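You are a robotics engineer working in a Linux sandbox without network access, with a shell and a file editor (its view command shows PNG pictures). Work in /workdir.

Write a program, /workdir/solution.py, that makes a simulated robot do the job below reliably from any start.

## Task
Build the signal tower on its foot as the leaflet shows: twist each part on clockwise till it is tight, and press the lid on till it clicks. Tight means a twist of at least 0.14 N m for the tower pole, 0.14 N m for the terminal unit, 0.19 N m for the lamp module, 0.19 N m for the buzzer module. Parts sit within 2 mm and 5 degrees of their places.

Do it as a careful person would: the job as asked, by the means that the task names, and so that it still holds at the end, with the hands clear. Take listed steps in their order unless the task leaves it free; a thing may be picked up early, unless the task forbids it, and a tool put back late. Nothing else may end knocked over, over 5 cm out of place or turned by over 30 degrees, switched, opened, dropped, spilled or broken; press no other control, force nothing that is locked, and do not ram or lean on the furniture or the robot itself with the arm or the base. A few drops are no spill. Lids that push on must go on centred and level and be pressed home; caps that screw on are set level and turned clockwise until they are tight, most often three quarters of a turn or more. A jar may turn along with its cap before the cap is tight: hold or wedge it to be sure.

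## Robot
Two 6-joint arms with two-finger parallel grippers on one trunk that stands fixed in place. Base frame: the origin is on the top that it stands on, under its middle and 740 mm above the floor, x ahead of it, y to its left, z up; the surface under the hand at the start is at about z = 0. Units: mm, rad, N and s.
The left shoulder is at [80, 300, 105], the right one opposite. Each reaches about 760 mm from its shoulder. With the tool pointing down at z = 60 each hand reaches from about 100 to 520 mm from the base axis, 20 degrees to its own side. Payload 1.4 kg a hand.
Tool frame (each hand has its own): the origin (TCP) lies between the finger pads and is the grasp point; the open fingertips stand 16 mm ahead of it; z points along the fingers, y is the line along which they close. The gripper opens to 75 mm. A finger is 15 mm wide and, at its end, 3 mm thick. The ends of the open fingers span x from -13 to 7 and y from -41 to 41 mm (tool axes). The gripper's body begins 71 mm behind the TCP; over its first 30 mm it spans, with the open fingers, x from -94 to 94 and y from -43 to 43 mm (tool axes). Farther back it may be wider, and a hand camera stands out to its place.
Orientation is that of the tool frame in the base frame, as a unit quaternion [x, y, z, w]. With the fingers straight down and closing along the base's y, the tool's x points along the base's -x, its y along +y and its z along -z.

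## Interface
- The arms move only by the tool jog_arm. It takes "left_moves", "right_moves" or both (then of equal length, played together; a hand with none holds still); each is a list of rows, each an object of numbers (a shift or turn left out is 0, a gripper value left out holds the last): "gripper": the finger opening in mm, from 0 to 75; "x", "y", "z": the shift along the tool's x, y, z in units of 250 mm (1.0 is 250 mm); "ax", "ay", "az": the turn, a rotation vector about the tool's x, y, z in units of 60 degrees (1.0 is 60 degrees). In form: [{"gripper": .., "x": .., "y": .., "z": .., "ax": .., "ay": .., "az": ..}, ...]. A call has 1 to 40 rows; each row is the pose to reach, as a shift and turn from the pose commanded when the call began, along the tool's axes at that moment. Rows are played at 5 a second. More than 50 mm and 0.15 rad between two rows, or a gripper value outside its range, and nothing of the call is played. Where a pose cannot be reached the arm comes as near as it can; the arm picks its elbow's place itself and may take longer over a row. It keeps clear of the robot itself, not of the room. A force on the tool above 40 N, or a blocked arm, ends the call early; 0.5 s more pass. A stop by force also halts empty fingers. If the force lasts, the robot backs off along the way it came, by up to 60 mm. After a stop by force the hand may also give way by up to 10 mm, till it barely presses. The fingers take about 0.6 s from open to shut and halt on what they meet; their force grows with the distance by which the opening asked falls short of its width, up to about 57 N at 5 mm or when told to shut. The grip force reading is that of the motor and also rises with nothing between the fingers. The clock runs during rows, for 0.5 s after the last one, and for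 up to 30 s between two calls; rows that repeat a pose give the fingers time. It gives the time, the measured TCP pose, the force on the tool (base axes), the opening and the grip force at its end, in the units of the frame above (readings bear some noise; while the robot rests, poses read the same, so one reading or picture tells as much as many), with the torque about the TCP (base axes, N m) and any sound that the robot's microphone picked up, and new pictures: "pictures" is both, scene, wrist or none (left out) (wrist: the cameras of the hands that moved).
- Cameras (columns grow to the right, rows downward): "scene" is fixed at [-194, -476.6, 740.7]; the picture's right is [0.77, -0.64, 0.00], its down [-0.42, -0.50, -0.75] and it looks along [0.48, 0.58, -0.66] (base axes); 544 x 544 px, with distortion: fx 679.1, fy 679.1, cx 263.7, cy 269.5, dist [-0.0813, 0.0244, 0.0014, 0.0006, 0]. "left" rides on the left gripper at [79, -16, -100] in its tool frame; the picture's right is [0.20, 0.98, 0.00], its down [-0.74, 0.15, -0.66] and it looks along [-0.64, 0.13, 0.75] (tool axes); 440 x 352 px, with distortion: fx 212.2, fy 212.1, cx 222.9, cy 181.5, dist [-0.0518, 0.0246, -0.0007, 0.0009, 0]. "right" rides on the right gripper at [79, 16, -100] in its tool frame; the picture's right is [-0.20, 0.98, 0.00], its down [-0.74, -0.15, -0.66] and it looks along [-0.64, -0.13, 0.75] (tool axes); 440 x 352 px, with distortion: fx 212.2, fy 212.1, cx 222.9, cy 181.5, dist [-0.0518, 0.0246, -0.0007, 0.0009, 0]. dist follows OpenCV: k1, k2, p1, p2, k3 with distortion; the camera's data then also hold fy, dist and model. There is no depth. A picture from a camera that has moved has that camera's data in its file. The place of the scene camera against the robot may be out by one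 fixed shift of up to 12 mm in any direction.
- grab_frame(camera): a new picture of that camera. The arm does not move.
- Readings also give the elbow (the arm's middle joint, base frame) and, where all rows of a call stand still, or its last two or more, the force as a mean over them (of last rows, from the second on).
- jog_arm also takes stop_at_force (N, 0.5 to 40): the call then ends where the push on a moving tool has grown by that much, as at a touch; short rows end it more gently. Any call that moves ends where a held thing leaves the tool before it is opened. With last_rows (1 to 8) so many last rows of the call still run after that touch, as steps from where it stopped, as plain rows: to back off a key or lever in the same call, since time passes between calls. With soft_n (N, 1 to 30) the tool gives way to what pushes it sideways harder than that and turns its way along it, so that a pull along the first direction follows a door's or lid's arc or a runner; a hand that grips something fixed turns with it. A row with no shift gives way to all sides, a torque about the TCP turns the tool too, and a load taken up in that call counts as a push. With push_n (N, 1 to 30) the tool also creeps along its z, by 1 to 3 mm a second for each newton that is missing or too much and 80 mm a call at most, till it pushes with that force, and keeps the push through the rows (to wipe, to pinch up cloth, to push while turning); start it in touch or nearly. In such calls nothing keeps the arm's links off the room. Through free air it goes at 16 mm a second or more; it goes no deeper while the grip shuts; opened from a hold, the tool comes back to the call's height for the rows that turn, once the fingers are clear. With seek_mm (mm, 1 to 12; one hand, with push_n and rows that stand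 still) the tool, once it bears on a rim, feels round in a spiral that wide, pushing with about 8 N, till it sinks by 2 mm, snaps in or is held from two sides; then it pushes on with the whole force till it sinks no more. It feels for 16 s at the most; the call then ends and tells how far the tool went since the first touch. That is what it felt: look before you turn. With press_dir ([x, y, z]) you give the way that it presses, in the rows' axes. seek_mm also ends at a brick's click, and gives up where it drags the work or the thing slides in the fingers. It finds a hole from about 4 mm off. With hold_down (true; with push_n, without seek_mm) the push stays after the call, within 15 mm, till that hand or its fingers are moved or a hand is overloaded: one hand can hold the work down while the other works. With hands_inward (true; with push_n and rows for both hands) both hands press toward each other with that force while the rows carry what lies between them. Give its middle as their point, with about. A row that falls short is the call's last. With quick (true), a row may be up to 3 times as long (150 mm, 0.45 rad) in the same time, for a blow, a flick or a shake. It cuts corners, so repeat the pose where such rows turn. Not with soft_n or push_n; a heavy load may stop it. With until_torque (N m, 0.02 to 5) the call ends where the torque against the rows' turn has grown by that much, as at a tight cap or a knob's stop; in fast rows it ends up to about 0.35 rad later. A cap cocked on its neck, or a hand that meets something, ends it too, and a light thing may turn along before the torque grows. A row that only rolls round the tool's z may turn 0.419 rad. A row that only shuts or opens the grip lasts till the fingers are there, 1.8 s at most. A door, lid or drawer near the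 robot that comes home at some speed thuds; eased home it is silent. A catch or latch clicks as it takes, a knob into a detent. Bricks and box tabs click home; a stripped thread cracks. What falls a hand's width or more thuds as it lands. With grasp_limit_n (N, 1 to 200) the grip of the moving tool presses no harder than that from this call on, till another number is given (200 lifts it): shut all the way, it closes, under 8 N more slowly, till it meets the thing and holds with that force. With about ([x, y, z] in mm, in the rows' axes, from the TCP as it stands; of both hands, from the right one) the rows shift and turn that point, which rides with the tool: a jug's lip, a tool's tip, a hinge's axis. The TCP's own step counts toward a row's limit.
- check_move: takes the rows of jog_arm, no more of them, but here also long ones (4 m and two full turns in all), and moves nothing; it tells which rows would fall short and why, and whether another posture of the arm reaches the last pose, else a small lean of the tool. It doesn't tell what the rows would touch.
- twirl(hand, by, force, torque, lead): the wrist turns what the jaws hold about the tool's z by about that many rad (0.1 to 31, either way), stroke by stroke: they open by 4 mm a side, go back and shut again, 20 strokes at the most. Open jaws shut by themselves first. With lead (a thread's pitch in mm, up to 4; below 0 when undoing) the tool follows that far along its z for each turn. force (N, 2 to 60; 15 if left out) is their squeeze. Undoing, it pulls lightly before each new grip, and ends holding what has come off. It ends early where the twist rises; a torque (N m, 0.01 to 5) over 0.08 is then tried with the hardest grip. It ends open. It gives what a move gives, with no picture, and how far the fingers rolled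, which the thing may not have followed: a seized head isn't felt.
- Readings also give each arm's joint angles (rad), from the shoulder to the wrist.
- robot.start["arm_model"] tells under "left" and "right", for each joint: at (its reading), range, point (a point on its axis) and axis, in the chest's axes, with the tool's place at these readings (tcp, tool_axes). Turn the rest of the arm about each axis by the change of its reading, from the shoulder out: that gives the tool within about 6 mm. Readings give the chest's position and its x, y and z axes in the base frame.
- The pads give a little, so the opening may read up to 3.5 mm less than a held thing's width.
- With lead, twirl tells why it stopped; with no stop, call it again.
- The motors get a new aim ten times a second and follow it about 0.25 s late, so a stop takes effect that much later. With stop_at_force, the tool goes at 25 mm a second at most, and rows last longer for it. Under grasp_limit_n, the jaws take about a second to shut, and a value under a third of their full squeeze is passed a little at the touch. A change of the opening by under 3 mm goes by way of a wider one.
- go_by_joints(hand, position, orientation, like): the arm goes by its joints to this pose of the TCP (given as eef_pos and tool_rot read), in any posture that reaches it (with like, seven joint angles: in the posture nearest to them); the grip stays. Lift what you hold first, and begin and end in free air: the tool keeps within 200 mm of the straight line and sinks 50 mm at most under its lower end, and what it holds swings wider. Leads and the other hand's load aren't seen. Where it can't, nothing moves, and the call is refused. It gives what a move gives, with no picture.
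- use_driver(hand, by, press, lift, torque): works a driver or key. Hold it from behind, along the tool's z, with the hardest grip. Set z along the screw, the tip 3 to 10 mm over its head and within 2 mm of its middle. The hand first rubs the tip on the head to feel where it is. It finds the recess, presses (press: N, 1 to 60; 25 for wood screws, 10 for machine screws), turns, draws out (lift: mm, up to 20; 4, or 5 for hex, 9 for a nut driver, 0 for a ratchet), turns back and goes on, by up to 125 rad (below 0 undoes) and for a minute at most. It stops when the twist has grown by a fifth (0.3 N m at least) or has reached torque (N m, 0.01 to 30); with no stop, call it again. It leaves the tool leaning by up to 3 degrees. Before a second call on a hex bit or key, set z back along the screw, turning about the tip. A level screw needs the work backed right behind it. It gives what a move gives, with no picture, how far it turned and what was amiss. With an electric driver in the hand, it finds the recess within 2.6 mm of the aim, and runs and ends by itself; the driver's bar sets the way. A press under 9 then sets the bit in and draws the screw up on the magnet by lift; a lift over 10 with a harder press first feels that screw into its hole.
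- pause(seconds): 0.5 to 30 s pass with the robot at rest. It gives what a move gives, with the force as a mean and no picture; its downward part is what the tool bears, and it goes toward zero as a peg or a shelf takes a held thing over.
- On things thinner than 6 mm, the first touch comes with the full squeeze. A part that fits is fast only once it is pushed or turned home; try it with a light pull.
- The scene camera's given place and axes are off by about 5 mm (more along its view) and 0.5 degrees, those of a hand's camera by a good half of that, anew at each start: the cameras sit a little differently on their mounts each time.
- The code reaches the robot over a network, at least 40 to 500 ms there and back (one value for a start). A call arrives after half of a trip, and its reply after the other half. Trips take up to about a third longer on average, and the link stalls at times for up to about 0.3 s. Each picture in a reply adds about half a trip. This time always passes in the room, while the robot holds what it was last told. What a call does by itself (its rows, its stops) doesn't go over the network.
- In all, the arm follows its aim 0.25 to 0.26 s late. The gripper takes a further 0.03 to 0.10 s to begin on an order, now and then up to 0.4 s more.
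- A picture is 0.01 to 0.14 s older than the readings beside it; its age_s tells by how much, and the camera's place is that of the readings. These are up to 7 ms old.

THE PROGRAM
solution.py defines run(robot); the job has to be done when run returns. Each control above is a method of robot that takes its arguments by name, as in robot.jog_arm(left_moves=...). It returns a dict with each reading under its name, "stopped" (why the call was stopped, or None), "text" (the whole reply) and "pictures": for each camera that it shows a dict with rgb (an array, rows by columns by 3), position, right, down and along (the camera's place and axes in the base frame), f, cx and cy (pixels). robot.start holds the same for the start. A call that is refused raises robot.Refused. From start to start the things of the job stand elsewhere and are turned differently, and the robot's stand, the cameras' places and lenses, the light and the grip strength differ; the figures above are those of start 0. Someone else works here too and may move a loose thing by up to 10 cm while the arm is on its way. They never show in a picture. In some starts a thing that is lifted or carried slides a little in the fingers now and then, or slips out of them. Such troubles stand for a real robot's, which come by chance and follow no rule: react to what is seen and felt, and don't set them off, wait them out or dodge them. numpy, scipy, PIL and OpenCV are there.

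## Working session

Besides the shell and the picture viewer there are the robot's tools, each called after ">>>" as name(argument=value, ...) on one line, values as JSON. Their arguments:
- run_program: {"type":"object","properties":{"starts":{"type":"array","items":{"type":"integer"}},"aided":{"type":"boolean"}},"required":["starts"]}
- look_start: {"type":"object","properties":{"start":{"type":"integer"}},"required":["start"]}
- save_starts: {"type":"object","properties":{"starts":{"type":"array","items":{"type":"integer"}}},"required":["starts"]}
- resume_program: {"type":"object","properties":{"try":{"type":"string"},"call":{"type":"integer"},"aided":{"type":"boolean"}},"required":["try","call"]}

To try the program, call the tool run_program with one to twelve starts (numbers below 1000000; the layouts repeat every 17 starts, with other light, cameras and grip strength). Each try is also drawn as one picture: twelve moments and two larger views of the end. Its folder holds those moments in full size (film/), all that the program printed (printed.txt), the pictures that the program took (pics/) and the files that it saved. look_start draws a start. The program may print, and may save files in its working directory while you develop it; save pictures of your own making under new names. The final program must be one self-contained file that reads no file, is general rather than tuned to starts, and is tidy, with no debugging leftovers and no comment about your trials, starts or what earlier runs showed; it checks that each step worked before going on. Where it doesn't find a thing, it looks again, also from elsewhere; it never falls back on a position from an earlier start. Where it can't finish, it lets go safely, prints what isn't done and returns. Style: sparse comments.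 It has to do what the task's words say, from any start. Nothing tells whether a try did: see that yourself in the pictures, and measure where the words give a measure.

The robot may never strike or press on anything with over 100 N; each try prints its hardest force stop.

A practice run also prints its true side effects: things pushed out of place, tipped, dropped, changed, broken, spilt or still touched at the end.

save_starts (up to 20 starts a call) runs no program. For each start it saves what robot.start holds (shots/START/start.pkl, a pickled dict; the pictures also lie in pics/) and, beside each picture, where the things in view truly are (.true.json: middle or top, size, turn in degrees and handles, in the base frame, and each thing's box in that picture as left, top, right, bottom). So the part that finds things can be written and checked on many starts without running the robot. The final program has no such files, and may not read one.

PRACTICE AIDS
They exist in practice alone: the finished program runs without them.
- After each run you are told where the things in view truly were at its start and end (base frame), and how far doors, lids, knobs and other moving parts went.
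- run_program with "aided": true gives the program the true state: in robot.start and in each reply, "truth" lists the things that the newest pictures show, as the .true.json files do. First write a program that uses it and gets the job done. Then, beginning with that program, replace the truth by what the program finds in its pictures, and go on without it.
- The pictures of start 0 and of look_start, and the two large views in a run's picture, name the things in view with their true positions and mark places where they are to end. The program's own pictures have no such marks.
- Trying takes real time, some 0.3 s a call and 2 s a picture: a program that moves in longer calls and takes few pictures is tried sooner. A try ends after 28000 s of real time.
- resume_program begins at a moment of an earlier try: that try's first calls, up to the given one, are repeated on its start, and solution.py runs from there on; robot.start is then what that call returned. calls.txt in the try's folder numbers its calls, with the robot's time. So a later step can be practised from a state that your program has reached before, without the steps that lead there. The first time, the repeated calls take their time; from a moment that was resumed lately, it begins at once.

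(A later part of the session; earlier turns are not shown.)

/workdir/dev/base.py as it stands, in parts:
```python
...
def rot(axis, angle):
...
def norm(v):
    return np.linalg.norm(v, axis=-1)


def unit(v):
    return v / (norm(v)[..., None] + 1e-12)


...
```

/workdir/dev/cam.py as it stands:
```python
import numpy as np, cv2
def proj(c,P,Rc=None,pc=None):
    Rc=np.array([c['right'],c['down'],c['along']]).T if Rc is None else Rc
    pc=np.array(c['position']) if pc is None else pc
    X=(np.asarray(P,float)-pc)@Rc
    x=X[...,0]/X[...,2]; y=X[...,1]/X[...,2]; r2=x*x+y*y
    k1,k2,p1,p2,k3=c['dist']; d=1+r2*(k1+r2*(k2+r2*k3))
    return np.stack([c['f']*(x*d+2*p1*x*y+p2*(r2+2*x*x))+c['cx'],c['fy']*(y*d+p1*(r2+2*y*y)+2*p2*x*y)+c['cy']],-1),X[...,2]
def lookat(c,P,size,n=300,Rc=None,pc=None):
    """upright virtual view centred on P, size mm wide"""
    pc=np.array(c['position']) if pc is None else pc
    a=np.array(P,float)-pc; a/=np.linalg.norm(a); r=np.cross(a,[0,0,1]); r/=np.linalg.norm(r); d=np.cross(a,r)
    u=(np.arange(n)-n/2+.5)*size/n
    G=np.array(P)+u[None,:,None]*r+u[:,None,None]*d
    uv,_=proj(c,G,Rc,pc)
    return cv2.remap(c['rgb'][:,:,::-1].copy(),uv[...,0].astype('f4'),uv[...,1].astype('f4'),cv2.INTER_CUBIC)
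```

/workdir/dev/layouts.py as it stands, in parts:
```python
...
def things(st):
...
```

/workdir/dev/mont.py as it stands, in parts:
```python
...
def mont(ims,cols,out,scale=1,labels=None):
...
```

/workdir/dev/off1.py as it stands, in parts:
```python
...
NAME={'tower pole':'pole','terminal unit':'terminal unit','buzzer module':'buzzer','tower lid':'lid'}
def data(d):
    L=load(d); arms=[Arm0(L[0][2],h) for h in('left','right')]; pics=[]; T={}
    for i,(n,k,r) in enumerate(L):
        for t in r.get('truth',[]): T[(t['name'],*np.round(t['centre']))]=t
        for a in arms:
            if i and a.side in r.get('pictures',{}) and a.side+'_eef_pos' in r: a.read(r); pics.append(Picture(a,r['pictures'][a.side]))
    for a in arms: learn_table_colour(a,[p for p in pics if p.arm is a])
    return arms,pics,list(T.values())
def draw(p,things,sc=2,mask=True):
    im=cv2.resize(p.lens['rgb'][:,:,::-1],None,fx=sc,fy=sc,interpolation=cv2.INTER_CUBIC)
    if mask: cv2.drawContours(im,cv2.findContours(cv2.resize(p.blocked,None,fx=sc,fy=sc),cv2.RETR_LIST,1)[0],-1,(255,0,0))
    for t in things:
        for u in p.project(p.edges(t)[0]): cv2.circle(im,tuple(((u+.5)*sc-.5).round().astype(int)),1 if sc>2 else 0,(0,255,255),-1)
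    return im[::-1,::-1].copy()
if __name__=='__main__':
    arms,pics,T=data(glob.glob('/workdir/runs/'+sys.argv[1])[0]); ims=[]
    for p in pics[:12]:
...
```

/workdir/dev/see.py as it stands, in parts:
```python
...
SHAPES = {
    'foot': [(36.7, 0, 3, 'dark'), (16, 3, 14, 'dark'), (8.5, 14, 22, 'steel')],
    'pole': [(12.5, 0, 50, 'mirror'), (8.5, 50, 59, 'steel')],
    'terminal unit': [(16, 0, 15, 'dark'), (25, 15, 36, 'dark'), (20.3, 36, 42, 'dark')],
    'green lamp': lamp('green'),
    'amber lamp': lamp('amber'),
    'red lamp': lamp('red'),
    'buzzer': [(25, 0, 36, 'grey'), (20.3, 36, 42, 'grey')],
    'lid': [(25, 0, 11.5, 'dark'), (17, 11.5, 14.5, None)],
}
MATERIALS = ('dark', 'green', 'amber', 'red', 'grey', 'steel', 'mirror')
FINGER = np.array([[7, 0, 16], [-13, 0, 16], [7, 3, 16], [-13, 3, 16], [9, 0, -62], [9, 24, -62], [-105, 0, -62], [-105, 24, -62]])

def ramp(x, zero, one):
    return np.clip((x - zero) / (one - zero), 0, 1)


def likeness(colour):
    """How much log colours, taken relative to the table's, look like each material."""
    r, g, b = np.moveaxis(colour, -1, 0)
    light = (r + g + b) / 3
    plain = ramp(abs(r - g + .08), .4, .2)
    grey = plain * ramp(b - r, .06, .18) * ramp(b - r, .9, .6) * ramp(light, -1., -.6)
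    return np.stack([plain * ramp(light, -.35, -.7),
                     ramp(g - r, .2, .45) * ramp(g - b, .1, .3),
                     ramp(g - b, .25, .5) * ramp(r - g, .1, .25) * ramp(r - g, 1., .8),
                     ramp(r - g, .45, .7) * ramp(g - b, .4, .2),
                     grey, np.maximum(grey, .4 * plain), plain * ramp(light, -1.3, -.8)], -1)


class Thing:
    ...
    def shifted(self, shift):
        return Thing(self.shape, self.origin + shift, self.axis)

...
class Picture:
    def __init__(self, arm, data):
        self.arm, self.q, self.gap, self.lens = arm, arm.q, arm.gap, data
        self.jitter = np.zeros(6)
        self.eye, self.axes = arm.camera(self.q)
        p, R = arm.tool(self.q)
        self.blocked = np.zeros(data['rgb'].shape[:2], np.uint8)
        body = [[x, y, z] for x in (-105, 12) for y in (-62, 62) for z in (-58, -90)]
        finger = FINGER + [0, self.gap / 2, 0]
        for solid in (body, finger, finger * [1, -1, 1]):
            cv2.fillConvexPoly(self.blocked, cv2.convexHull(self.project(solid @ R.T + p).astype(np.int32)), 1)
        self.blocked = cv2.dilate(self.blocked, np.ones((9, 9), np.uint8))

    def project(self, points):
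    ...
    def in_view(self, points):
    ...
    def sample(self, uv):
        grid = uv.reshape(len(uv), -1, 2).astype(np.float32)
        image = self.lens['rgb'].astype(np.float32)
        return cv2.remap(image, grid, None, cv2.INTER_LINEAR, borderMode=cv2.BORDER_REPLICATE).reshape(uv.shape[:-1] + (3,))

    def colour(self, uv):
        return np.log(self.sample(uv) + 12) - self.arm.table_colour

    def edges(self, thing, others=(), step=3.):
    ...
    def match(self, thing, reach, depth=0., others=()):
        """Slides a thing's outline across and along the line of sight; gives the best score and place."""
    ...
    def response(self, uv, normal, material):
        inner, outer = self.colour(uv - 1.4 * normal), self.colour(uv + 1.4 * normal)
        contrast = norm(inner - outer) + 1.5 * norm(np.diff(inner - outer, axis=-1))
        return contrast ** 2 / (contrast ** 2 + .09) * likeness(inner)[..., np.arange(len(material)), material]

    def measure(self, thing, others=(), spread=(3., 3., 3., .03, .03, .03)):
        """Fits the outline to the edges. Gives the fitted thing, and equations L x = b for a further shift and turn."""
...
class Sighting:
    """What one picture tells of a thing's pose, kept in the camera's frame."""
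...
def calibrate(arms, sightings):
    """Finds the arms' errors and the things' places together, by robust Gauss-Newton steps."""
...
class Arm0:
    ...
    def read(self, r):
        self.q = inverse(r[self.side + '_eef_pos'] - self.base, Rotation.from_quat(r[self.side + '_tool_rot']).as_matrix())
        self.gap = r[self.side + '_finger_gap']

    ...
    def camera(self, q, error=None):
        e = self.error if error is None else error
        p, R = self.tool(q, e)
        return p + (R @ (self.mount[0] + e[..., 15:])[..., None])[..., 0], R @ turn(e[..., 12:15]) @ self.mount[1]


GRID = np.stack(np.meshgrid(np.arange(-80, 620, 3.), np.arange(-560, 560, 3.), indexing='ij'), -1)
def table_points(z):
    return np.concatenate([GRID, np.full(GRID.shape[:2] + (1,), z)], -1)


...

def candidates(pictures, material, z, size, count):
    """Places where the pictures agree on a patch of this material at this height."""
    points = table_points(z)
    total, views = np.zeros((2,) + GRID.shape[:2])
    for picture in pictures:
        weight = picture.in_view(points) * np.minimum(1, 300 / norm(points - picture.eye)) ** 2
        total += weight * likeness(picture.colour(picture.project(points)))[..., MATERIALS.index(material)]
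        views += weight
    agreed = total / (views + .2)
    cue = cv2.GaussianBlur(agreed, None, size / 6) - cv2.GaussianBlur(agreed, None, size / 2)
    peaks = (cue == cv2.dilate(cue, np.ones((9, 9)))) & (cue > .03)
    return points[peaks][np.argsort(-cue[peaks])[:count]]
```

View /workdir/dev/v.png

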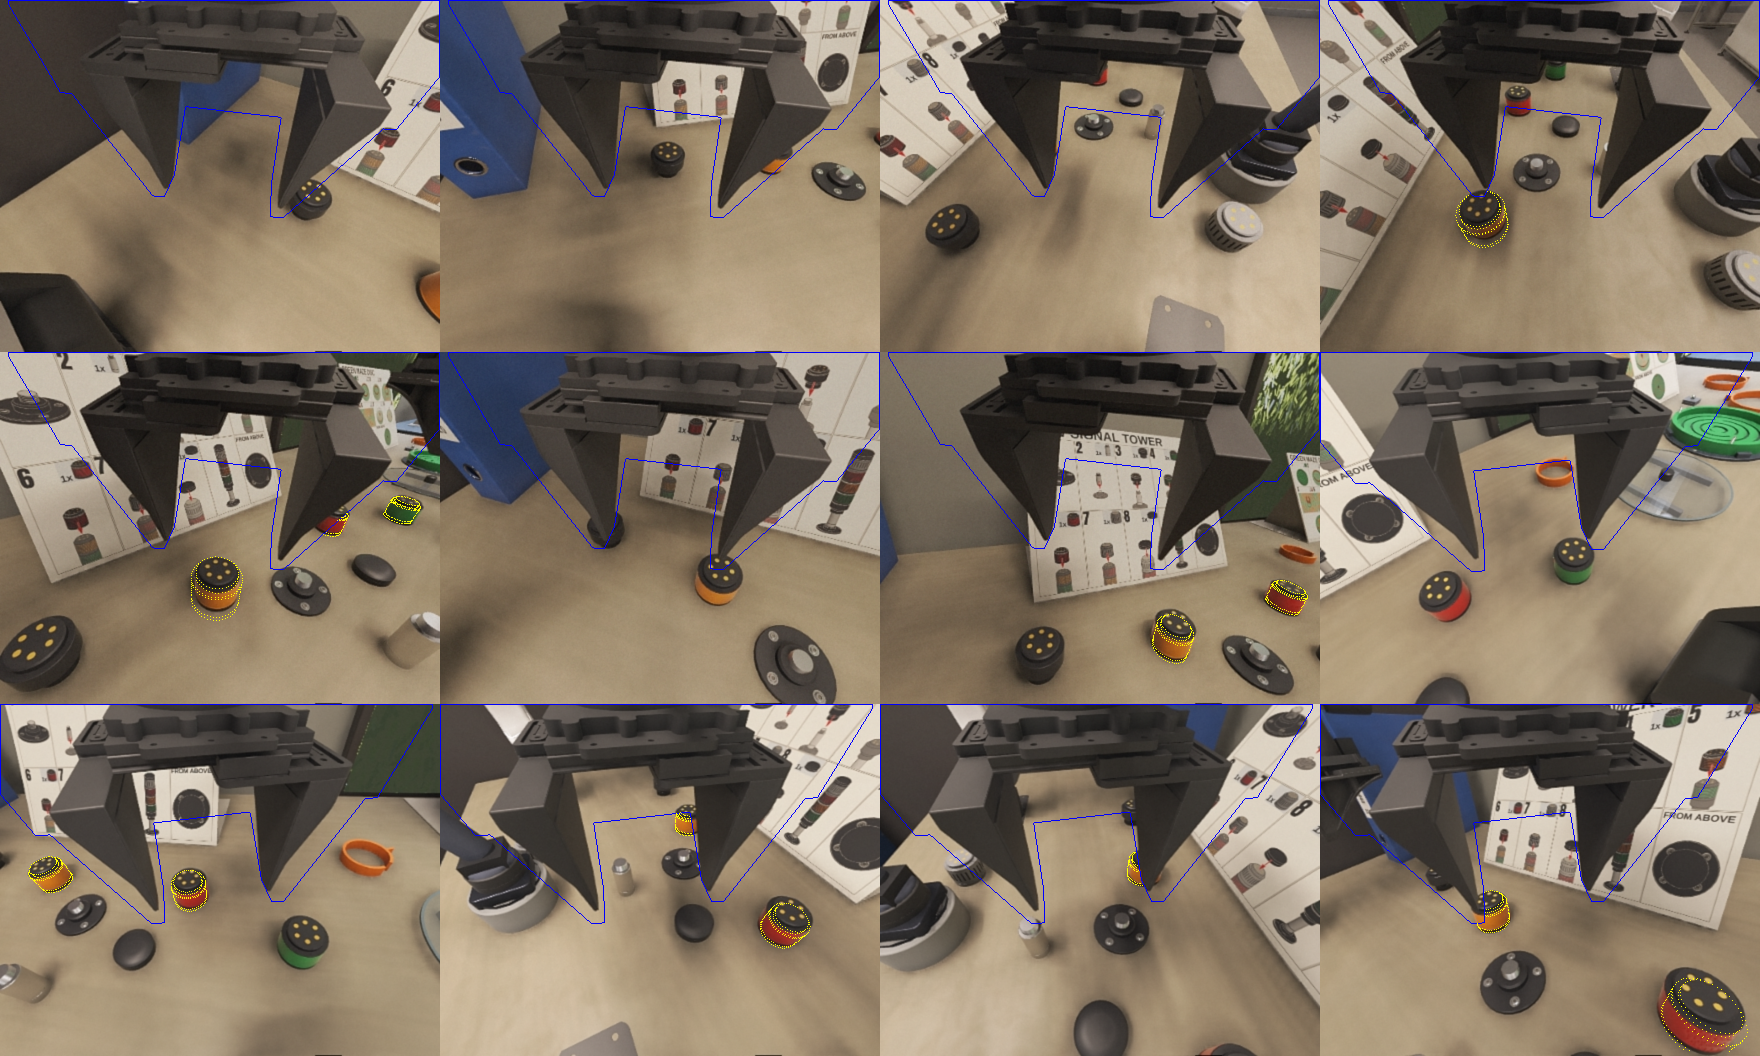

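```bash
cd /workdir; python3 - <<'E'
s=open('dev/see.py').read()
s=s.replace("[9, 0, -62], [9, 24, -62], [-105, 0, -62], [-105, 24, -62]]","[5, 0, -57], [5, 17, -57], [-105, 0, -62], [-105, 17, -62]]")
s=s.replace("for x in (-105, 12) for y in (-62, 62) for z in (-58, -90)]","for x in (-105, 3) for y in (-48, 48) for z in (-65, -90)]")
s=s.replace("def candidates(pictures, material, z, size, count):","def candidates(pictures, material, z, radius, size, count):")
s=s.replace("""    for picture in pictures:
        weight = picture.in_view(points) * np.minimum(1, 300 / norm(points - picture.eye)) ** 2
        total += weight * likeness(picture.colour(picture.project(points)))[..., MATERIALS.index(material)]
""","""    for picture in pictures:
        near = points + radius * unit((picture.eye - points) * [1, 1, 0])
        weight = picture.in_view(near) * np.minimum(1, 300 / norm(near - picture.eye)) ** 2
        total += weight * likeness(picture.colour(picture.project(near)))[..., MATERIALS.index(material)]
""")
s+='''

# What gives a standing thing away: material, height, distance from the axis and size of the patch.
CUES = {'foot': ('dark', 3, 0, 70), 'pole': ('grey', 55, 0, 18), 'terminal unit': ('dark', 30, 0, 50), 'green lamp': ('green', 19, 25, 30),
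        'amber lamp': ('amber', 19, 25, 30), 'red lamp': ('red', 19, 25, 30), 'buzzer': ('grey', 38, 0, 45), 'lid': ('dark', 10, 0, 50)}


def search(name, pictures, reach, others=()):
    found = []
    for point in candidates(pictures, *CUES[name], 5):
        thing = Thing(SHAPES[name], point * [1, 1, 0])
        if any(norm((o.origin - thing.origin)[:2]) < o.radius + thing.radius - 12 for o in others):
            continue
        matches = [(*p.match(thing, reach, 0, others), norm(p.eye - point)) for p in pictures]
        matches = [(s,t,min(1,300/d)**2) for s,t,d in matches if s is not None]
        if matches:
            found.append((sum(s*w for s,t,w in matches) / (sum(w for s,t,w in matches)+.1), thing, len(matches)))
    return sorted(found, key=lambda f: -f[0])
'''
open('dev/see.py','w').write(s)
E
cat > dev/off2.py <<'E'
from off1 import *
import layouts
def align(P,Q):
    a,b=P.mean(0),Q.mean(0); U,_,V=np.linalg.svd((Q-b).T@(P-a)); return (P-a)@(U@V).T+b
def sight(pics,things,reach,thr=.25):
    S=[]
    for p in pics:
        for n,t in things.items():
            o=[x for x in things.values() if x is not t]
            s,m=p.match(t,reach,0,o)
            if s and s>thr:
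                m=p.measure(m,o)
                if m: S.append(Sighting(p,t,m)); S[-1].score=s; S[-1].name=n; S[-1].dbg=p.dbg
    return S
def survey(d,verbose=0):
    arms,pics,T=data(d); S=[]; things={}
    for n in('green lamp','amber lamp','red lamp'):
        hits=[]
        for p in pics:
            for x in candidates([p],*CUES[n],2):
                s,t=p.match(Thing(SHAPES[n],x*[1,1,0]),10,.25*norm(x-p.eye))
                if s and s>.4: hits.append((p,t,x,s))
        if verbose: print(n,[(pics.index(h[0]),h[2][:2].tolist(),round(float(h[3]),2)) for h in hits])
        if not hits: continue
        X=np.array([h[2] for h in hits]); near=norm(X-X[:,None])<110; best=near[(near@[h[3] for h in hits]).argmax()]
        things[n]=Thing(SHAPES[n],X[best].mean(0)*[1,1,0])
        for (p,t,x,s),ok in zip(hits,best):
            m=ok and p.measure(t,(),(20,20,20,.05,.05,.05))
            if m: S.append(Sighting(p,things[n],m))
    def cal(S):
        calibrate(arms,S)
        for p in pics: p.eye,p.axes=p.arm.camera(p.q+p.jitter)
        if verbose: print(len(S),'misfit',np.percentile([s.misfit for s in S],[50,80,100]))
    cal(S); cal(sight(pics,things,10)); out=''
    for n in('foot','terminal unit','lid','buzzer','pole'):
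        f=search(n,pics,6,list(things.values())); out+=f' {n[:4]} '+'/'.join(f'{x[0]:.2f}' for x in f[:2])+(f'({f[0][2]})' if f else '')
        if f: things[n]=f[0][1]
    cal(sight(pics,things,8)); S=sight(pics,things,3); cal(S)
    foot=layouts.things(int(d.split('start')[1]))[1]+.2
    Q=np.array([foot if n=='foot' else min([t['centre'][:2] for t in T if NAME.get(t['name'],'lamp')==(n if 'lamp' not in n else 'lamp')],key=lambda c:norm(c-x.origin[:2])) for n,x in things.items()])
    P=np.array([t.origin[:2] for t in things.values()])
    print(d[-2:],out,'err',norm(align(P,Q)-Q).round(1),'mis',np.percentile([s.misfit for s in S],[50,90,100]).round(1),len(S))
    return arms,pics,things,S
if __name__=='__main__':
    ds=sorted(glob.glob('/workdir/runs/'+sys.argv[1]))
    for d in ds: t0=time.time(); arms,pics,things,S=survey(d,len(ds)==1)
    print(time.time()-t0)
    if len(ds)==1: mont([draw(p,things.values(),1) for p in pics[:12]],4,'/workdir/dev/v.png',1)
E
rm -f dev/v.png; cd dev; python3 off2.py 021_start25
```

```text
green lamp [(4, [244.0, -380.0], 0.64), (7, [226.0, -350.0], 0.51), (8, [238.0, -353.0], 0.52), (12, [253.0, -368.0], 0.57)]
amber lamp [(3, [295.0, 43.0], 0.47), (4, [304.0, 37.0], 0.55), (5, [310.0, 43.0], 0.43), (6, [307.0, 34.0], 0.57), (8, [271.0, 22.0], 0.5), (9, [289.0, 40.0], 0.54), (10, [298.0, 49.0], 0.44), (11, [313.0, 34.0], 0.52), (12, [301.0, 37.0], 0.46), (13, [292.0, 19.0], 0.49)]
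red lamp [(3, [289.0, -209.0], 0.47), (4, [304.0, -215.0], 0.52), (6, [304.0, -224.0], 0.48), (7, [286.0, -194.0], 0.42), (8, [292.0, -197.0], 0.47), (9, [319.0, -191.0], 0.48), (11, [319.0, -200.0], 0.48), (12, [313.0, -203.0], 0.42)]
22 misfit [2.24 3.22 6.6 ]
22 misfit [2.24 2.81 6.98]
42 misfit [ 2.73  9.71 75.39]
43 misfit [ 2.57  8.   29.05]
25  foot 0.43/0.22(7) term 0.35/0.23(4) lid 0.29/0.24(1) buzz 0.41/0.20(3) pole 0.53/0.24(5) err [ 98.9 123.6 103.3 235.3 364.3 472.2  81.2  66.1] mis [ 2.6 10.1 29. ] 43
6.390045166015625
```

View /workdir/dev/v.png

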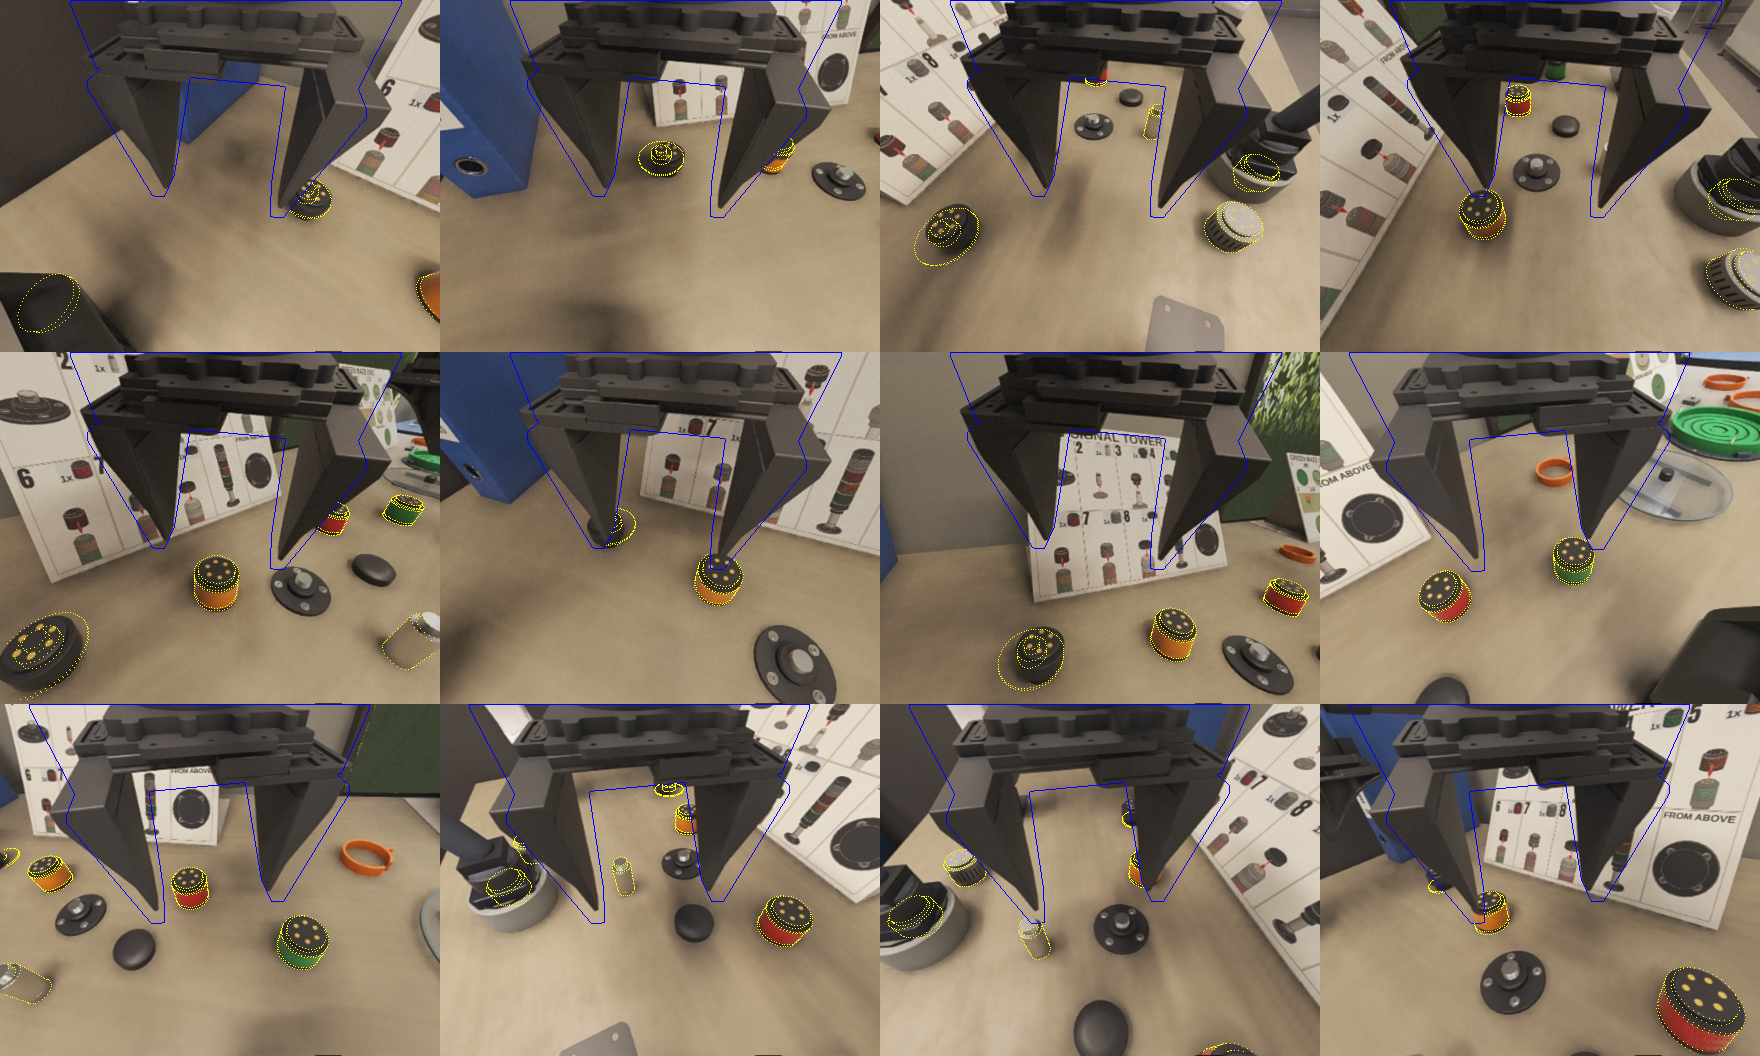

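```bash
cd /workdir/dev; cat > off3.py <<'E'
from off2 import *
arms,pics,things,S=survey(glob.glob('/workdir/runs/'+sys.argv[1])[0])
ims=[]
for m,z in (('dark',3),('dark',30),('grey',55),('grey',38)):
    points=table_points(z); tot,views=np.zeros((2,)+GRID.shape[:2])
    for p in pics:
        w=p.in_view(points)*np.minimum(1,300/norm(points-p.eye))**2; tot+=w*likeness(p.colour(p.project(points)))[...,MATERIALS.index(m)]; views+=w
    a=tot/(views+.2); ims.append(np.dstack([a,a,np.maximum(a,(views==0)*.3)])[::-1,::-1]*255)
points=table_points(0); C=np.ma.array([p.sample(p.project(points)) for p in pics],mask=np.array([~p.in_view(points) for p in pics])[...,None].repeat(3,-1))
ims.append(np.ma.median(C,0).filled(0)[::-1,::-1,::-1])
mont([i.astype('u1') for i in ims],2,'v.png',2)
E
rm -f v.png; python3 off3.py 021_start25
```

```text
25  foot 0.43/0.22(7) term 0.35/0.23(4) lid 0.29/0.24(1) buzz 0.41/0.20(3) pole 0.53/0.24(5) err [ 98.9 123.6 103.3 235.3 364.3 472.2  81.2  66.1] mis [ 2.6 10.1 29. ] 43
```

View /workdir/dev/v.png

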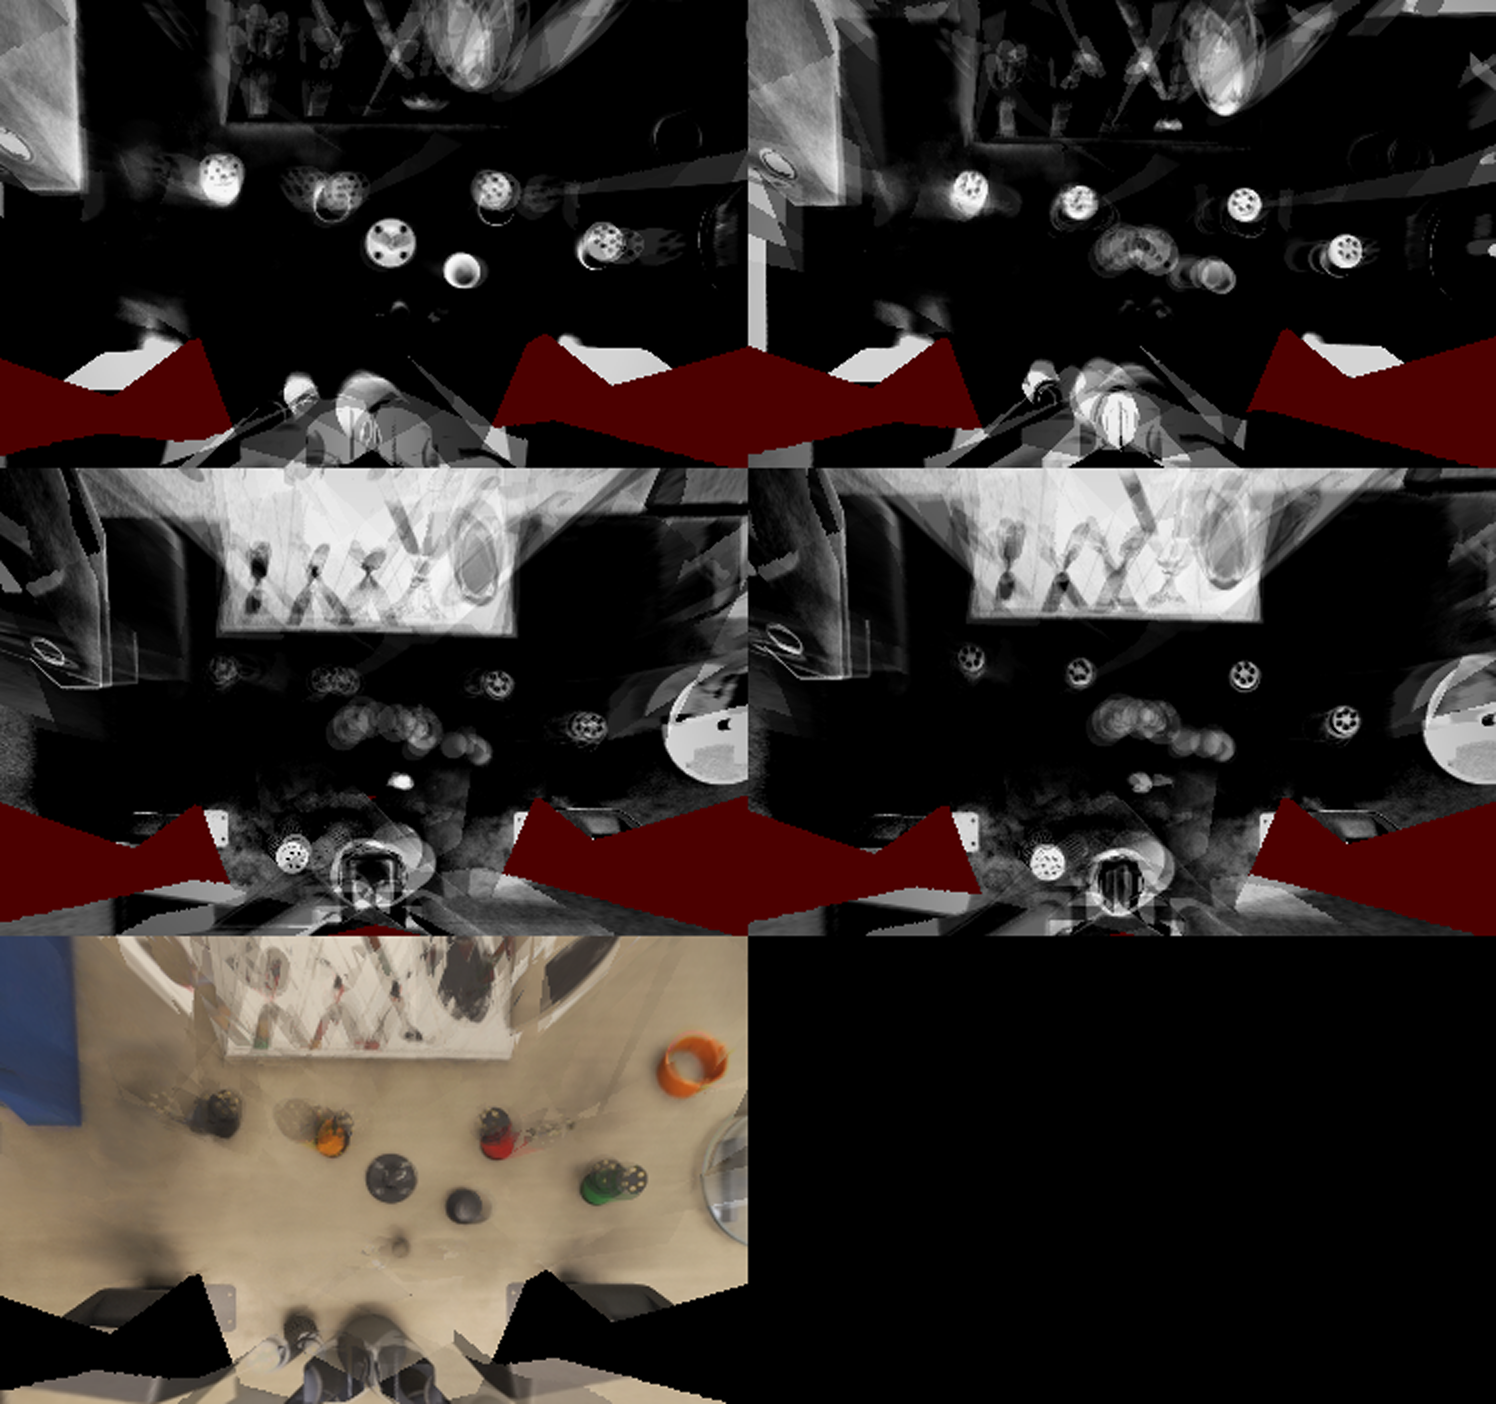

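```bash
cd /workdir/dev; python3 - <<'E'
s=open('see.py').read()
s=s.replace("cv2.GaussianBlur(agreed, None, size / 6) - cv2.GaussianBlur(agreed, None, size / 2)","cv2.GaussianBlur(agreed, None, size / 12) - cv2.GaussianBlur(agreed, None, size / 5)")
s=s.replace("for point in candidates(pictures, *CUES[name], 5):","for point in candidates(pictures, *CUES[name], 14):")
s=s.replace("    peaks = (cue == cv2.dilate(cue, np.ones((9, 9)))) & (cue > .03)\n","    peaks = (cue == cv2.dilate(cue, np.ones((9, 9)))) & (cue > .03)\n    for x, y, r in ((0,0,55),(60,300,100),(60,-300,100)): peaks &= norm(GRID-(x,y))>r\n")
s=s.replace("[5, 0, -57], [5, 17, -57], [-105, 0, -62], [-105, 17, -62]]","[5, 0, -57], [5, 20, -57], [-105, 0, -62], [-105, 20, -62]]").replace("for y in (-48, 48)","for y in (-52, 52)")
open('see.py','w').write(s)
E
export OMP_NUM_THREADS=1; (python3 off2.py '021*start[12][0-4789]' > /tmp/a.txt &  python3 off2.py '021*start2[56]' > /tmp/b.txt; python3 off2.py '022*' >> /tmp/b.txt; wait); cat /tmp/a.txt /tmp/b.txt
```

```text
17  foot 0.56/0.36(10) term 0.43/0.37(8) lid 0.37/0.30(8) buzz 0.40/0.22(8) pole 0.55/0.40(12) err [2.9 4.  2.6 0.8 1.8 1.5 1.  0.6] mis [ 2.2  3.5 18.9] 64
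18  foot 0.51/0.33(11) term 0.42/0.41(11) lid 0.74/0.36(8) buzz 0.42/0.26(10) pole 0.46/0.38(10) err [2.6 3.9 2.4 1.6 3.  2.8 0.9 1.4] mis [ 2.2  4.7 22.8] 72
19  foot 0.56/0.35(10) term 0.58/0.41(9) lid 0.79/0.38(12) buzz 0.26/0.23(1) pole 0.46/0.37(8) err [ 95.2 129.4 133.4 114.   94.9 121.4 751.   96.4] mis [2.1 3.4 4.6] 59
20  foot 0.58/0.27(11) term 0.37/0.35(2) lid 0.53/0.49(10) buzz 0.29/0.25(10) pole 0.50/0.33(6) err [ 26.8  55.2  34.5  36.1 256.3  45.   39.4  24.3] mis [ 1.9  3.7 18.7] 56
21  foot 0.52/0.26(11) term 0.41/0.37(6) lid 0.81/0.28(10) buzz 0.25/0.22(7) pole 0.39/0.36(9) err [5.1 5.8 2.5 0.5 2.1 2.4 2.4 1.8] mis [ 2.1  3.6 10.5] 57
22  foot 0.60/0.26(10) term 0.42/0.38(10) lid 0.85/0.29(7) buzz 0.30/0.27(2) pole 0.58/0.41(6) err [ 16.6 108.4  26.3  64.   35.4  92.9 261.6  42.2] mis [2.2 4.  5.7] 57
23  foot 0.51/0.27(11) term 0.49/0.31(7) lid 0.82/0.33(7) buzz 0.48/0.37(8) pole 0.51/0.40(7) err [2.8 2.1 0.5 1.3 3.2 2.4 2.3] mis [2.2 3.9 9. ] 56
24  foot 0.60/0.24(12) term 0.34/0.34(2) lid 0.72/0.30(8) buzz 0.51/0.32(12) pole 0.50/0.37(10) err [ 13.   57.4  15.9  36.1 176.8  39.1  25.5  16.4] mis [2.1 3.8 5.1] 66
27  foot 0.58/0.27(12) term 0.36/0.35(2) lid 0.83/0.30(6) buzz 0.51/0.33(9) pole 0.48/0.41(8) err [ 21.2  41.1  23.7  42.3 146.6  42.2  59.3  31. ] mis [1.9 3.  8.4] 65
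28  foot 0.55/0.27(11) term 0.41/0.33(2) lid 0.82/0.48(9) buzz 0.48/0.24(6) pole 0.44/0.37(2) err [ 35.5  58.3  14.1  18.  137.3  25.3  26.3  25.4] mis [ 2.2  3.5 12. ] 52
7.026345252990723
25  foot 0.58/0.41(11) term 0.64/0.34(8) lid 0.58/0.30(7) buzz 0.40/0.26(3) pole 0.55/0.50(5) err [4.  2.4 2.4 0.5 4.5 1.8 3.4 1.5] mis [2.1 3.5 9.1] 54
26  foot 0.58/0.44(12) term 0.55/0.27(6) lid 0.85/0.41(11) buzz 0.29/0.23(4) pole 0.56/0.40(7) err [1.  0.7 2.5 0.1 2.4 3.8 3.1 2.2] mis [1.9 2.4 6.6] 64
12.92336130142212
29  foot 0.59/0.28(11) term 0.55/0.38(12) lid 0.86/0.35(8) buzz 0.34/0.25(11) pole 0.51/0.40(8) err [2.9 4.8 2.2 0.6 1.3 1.  1.2 0.5] mis [ 1.8  3.9 25.9] 76
30  foot 0.61/0.41(11) term 0.52/0.30(6) lid 0.85/0.25(10) buzz 0.45/0.29(9) pole 0.42/0.39(5) err [2.6 1.6 0.1 2.7 2.6 2.8 3.5] mis [ 2.   3.1 10.2] 63
31  foot 0.57/0.35(11) term 0.50/0.30(4) lid 0.85/0.30(8) buzz 0.27/0.26(7) pole 0.46/0.38(11) err [1.3 3.  3.1 0.2 3.4 1.3 1.6 2.5] mis [1.9 3.1 9.5] 64
32  foot 0.55/0.40(10) term 0.72/0.41(8) lid 0.86/0.29(5) buzz 0.50/0.27(6) pole 0.53/0.39(6) err [1.3 2.  2.1 0.6 1.7 3.4 2.4 3.1] mis [ 1.8  2.9 21.3] 60
33  foot 0.60/0.32(11) term 0.54/0.37(3) lid 0.82/0.38(10) buzz 0.43/0.27(8) pole 0.45/0.37(6) err [1.7 1.7 2.8 0.8 2.1 1.3 0.8 2.7] mis [1.5 2.7 3.8] 59
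9.265374422073364
```

```bash
cd /workdir/dev; python3 - <<'E'
s=open('see.py').read()
s=s[:s.index("def search(")]
s=s.replace("MATERIALS = ('dark', 'green', 'amber', 'red', 'grey', 'steel', 'mirror')","MATERIALS = ('dark', 'green', 'amber', 'red', 'grey', 'steel', 'mirror', 'table')")
s=s.replace("plain * ramp(light, -1.3, -.8)], -1)","plain * ramp(light, -1.3, -.8),\n                     ramp(abs(b - r), .15, .08) * ramp(abs(r - g), .1, .05) * ramp(light, -1., -.7)], -1)")
s=s.replace("'buzzer': [(25, 0, 36, 'grey')","'buzzer': [(25, 0, 36, 'steel')")
s=s.replace("    return points[peaks][np.argsort(-cue[peaks])[:count]]","    order=np.argsort(-cue[peaks])[:count]; candidates.cue=cue[peaks][order]\n    return points[peaks][order]")
s+='''def search(name, pictures, others=()):
    found = []
    span = np.arange(-14, 15, 2.)
    shifts = np.stack(np.meshgrid(span, span, [0]), -1).reshape(-1, 3)
    for point,cue in zip(candidates(pictures, *CUES[name], 12),candidates.cue):
        thing = Thing(SHAPES[name], point * [1, 1, 0])
        if any(norm((o.origin - thing.origin)[:2]) < o.radius + thing.radius - 12 for o in others):
            continue
        total, views = np.zeros((len(span), len(span))), .15
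        ring = thing.origin + rot(2, np.arange(20) * np.pi / 10) @ [thing.radius + 16, 0, 0]
        bare = np.zeros(20)
        for picture in pictures:
            points, normal, material, share = picture.edges(thing, others, 5.)
            if share > .45:
                weight = share * min(1, 300 / norm(picture.eye - point)) ** 2
                scores = picture.response(picture.project(points + shifts[:, None]), normal, material).mean(1)
                total += weight * cv2.dilate(scores.reshape(total.shape), np.array([[0,1,0],[1,1,1],[0,1,0]],np.uint8))
                views += weight
                bare = np.maximum(bare, picture.in_view(ring) * likeness(picture.colour(picture.project(ring)))[:, -1])
        total=cv2.GaussianBlur(total,(3,3),.5)
        found.append((total.max() / views*bare.mean(), thing.shifted(shifts[total.argmax()]), total.max()/views,cue,bare.mean(),views))
    return sorted(found, key=lambda f: -f[0])
'''
open('see.py','w').write(s)
s=open('off2.py').read()
s=s.replace("""f=search(n,pics,6,list(things.values())); out+=f' {n[:4]} '+'/'.join(f'{x[0]:.2f}' for x in f[:2])+(f'({f[0][2]})' if f else '')""","""f=search(n,pics,list(things.values())); out+=f' {n[:4]} '+'/'.join('%d,%d,%d'%tuple(np.array(x[2:5])*100) for x in f[:2])""")
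s=s.replace("'err',norm(align(P,Q)-Q).round(1),","'err',len(P),norm(align(P,Q)-Q).max().round(1),").replace("[50,90,100]","[50,90]")
open('off2.py','w').write(s)
E
cat > all.sh <<'E'
export OMP_NUM_THREADS=1 OPENBLAS_NUM_THREADS=1; cd /workdir/dev
(python3 $1 '021*start[12][0-4789]' > /tmp/a.txt 2>&1 &  python3 $1 '021*start2[56]' > /tmp/b.txt 2>&1; python3 $1 '022*' >> /tmp/b.txt 2>&1; wait); cat /tmp/a.txt /tmp/b.txt
E
bash all.sh off2.py
```

```text
17  foot 53,35,100/20,29,100 term 47,25,100/30,26,31 lid 76,32,100/20,23,97 buzz 46,35,100/19,27,100 pole 52,40,100/30,24,100 err 8 4.0 mis [2.2 3.5] 64
18  foot 54,35,100/36,46,100 term 53,39,87/23,29,100 lid 77,39,100/35,24,65 buzz 44,37,100/27,27,79 pole 44,33,100/36,23,99 err 8 3.9 mis [2.2 3.9] 72
19  foot 55,36,100/34,46,100 term 64,37,95/27,24,50 lid 74,38,100/27,21,86 buzz 36,40,80/24,27,100 pole 45,38,100/33,19,92 err 8 6.8 mis [2.3 3.5] 64
20  foot 57,37,100/27,39,100 term 44,32,100/20,24,100 lid 71,38,100/18,24,100 buzz 42,35,96/22,27,100 pole 52,44,100/32,19,92 err 8 4.4 mis [2.  3.5] 61
21  foot 50,37,100/21,36,100 term 50,28,100/20,23,100 lid 75,39,100/22,18,95 buzz 36,37,95/20,26,100 pole 38,30,91/28,21,100 err 8 5.6 mis [2.2 3.8] 58
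22  foot 60,37,100/27,42,100 term 55,27,100/29,38,83 lid 83,44,100/20,18,51 buzz 45,39,90/22,26,100 pole 56,44,100/31,20,100 err 8 2.8 mis [2.1 4. ] 60
23  foot 50,34,100/29,42,100 term 49,29,100/31,24,85 lid 82,44,100/36,22,85 buzz 46,40,100/34,29,100 pole 45,43,100/32,21,98 err 7 3.2 mis [2.2 4. ] 56
24  foot 55,36,100/20,24,95 term 29,26,90/20,30,63 lid 79,31,100/27,26,36 buzz 51,38,100/21,25,100 pole 51,42,100/33,20,99 err 8 3.0 mis [2.2 3.6] 67
27  foot 56,32,100/20,36,100 term 28,34,100/23,23,100 lid 37,41,88/24,22,58 buzz 50,39,100/18,26,100 pole 48,20,100/42,21,70 err 8 225.5 mis [1.9 3.5] 62
28  foot 58,37,100/22,33,100 term 25,34,95/32,29,58 lid 44,37,77/30,23,65 buzz 49,43,100/28,23,75 pole 43,43,95/38,25,78 err 8 297.1 mis [ 2.2 10.7] 49
7.378023624420166
25  foot 56,36,100/37,45,100 term 64,40,98/23,30,100 lid 77,36,100/43,37,84 buzz 45,33,93/23,19,94 pole 53,41,100/31,19,92 err 8 4.4 mis [2.  3.1] 55
26  foot 61,35,90/45,43,100 term 65,37,88/25,34,85 lid 85,42,100/18,25,93 buzz 42,38,91/22,28,100 pole 54,45,100/33,30,99 err 8 3.8 mis [1.9 2.4] 64
9.328932523727417
29  foot 60,36,100/28,41,100 term 63,32,100/22,30,95 lid 84,42,100/33,28,93 buzz 43,35,93/21,26,100 pole 49,31,100/29,19,99 err 8 5.0 mis [1.8 3.5] 75
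30  foot 61,38,100/39,42,100 term 68,38,95/26,39,86 lid 81,42,100/26,21,94 buzz 45,40,100/33,24,98 pole 37,42,100/34,22,98 err 7 3.6 mis [1.9 3.1] 63
31  foot 59,38,100/39,42,100 term 58,39,85/23,30,98 lid 84,44,100/18,24,98 buzz 33,41,90/22,27,100 pole 44,43,100/37,20,83 err 8 3.5 mis [1.9 3.3] 64
32  foot 63,36,100/37,43,100 term 73,38,95/32,41,94 lid 85,45,100/37,23,100 buzz 51,39,100/26,25,81 pole 49,43,100/31,18,100 err 8 3.4 mis [1.8 3.1] 60
33  foot 59,39,100/31,40,100 term 59,38,89/20,26,100 lid 78,39,100/27,20,91 buzz 50,35,97/22,24,98 pole 42,40,100/33,29,99 err 8 2.8 mis [1.6 2.7] 59
7.948513507843018
```

```bash
cd /workdir/dev; cat > off4.py <<'E'
from off2 import *
from cam import lookat
ims=[];lab=[]
for st,n,xy in ((27,'terminal unit',(50,99)),(28,'terminal unit',(96,3)),(24,'terminal unit',(127,148)),(21,'pole',(364,139)),(31,'buzzer',(366,186))):
    arms,pics,things,S=survey(glob.glob(f'/workdir/runs/02*start{st}')[0]); X=np.r_[xy,21.]; k=0
    for p in sorted(pics,key=lambda p:norm(p.eye-X)):
        if p.in_view(X[None])[0] and k<6:
            ims.append(lookat(p.lens,X,140,250,p.axes,p.eye)); k+=1; lab.append(str(p.colour(p.project(X[None]+[0,0,21]))[0].round(2)))
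    while k<6: ims.append(ims[-1]*0); lab.append(''); k+=1
mont(ims,6,'v.png',1,lab)
E
rm -f v.png; python3 off4.py > /dev/null
```

```text
(no output)
```

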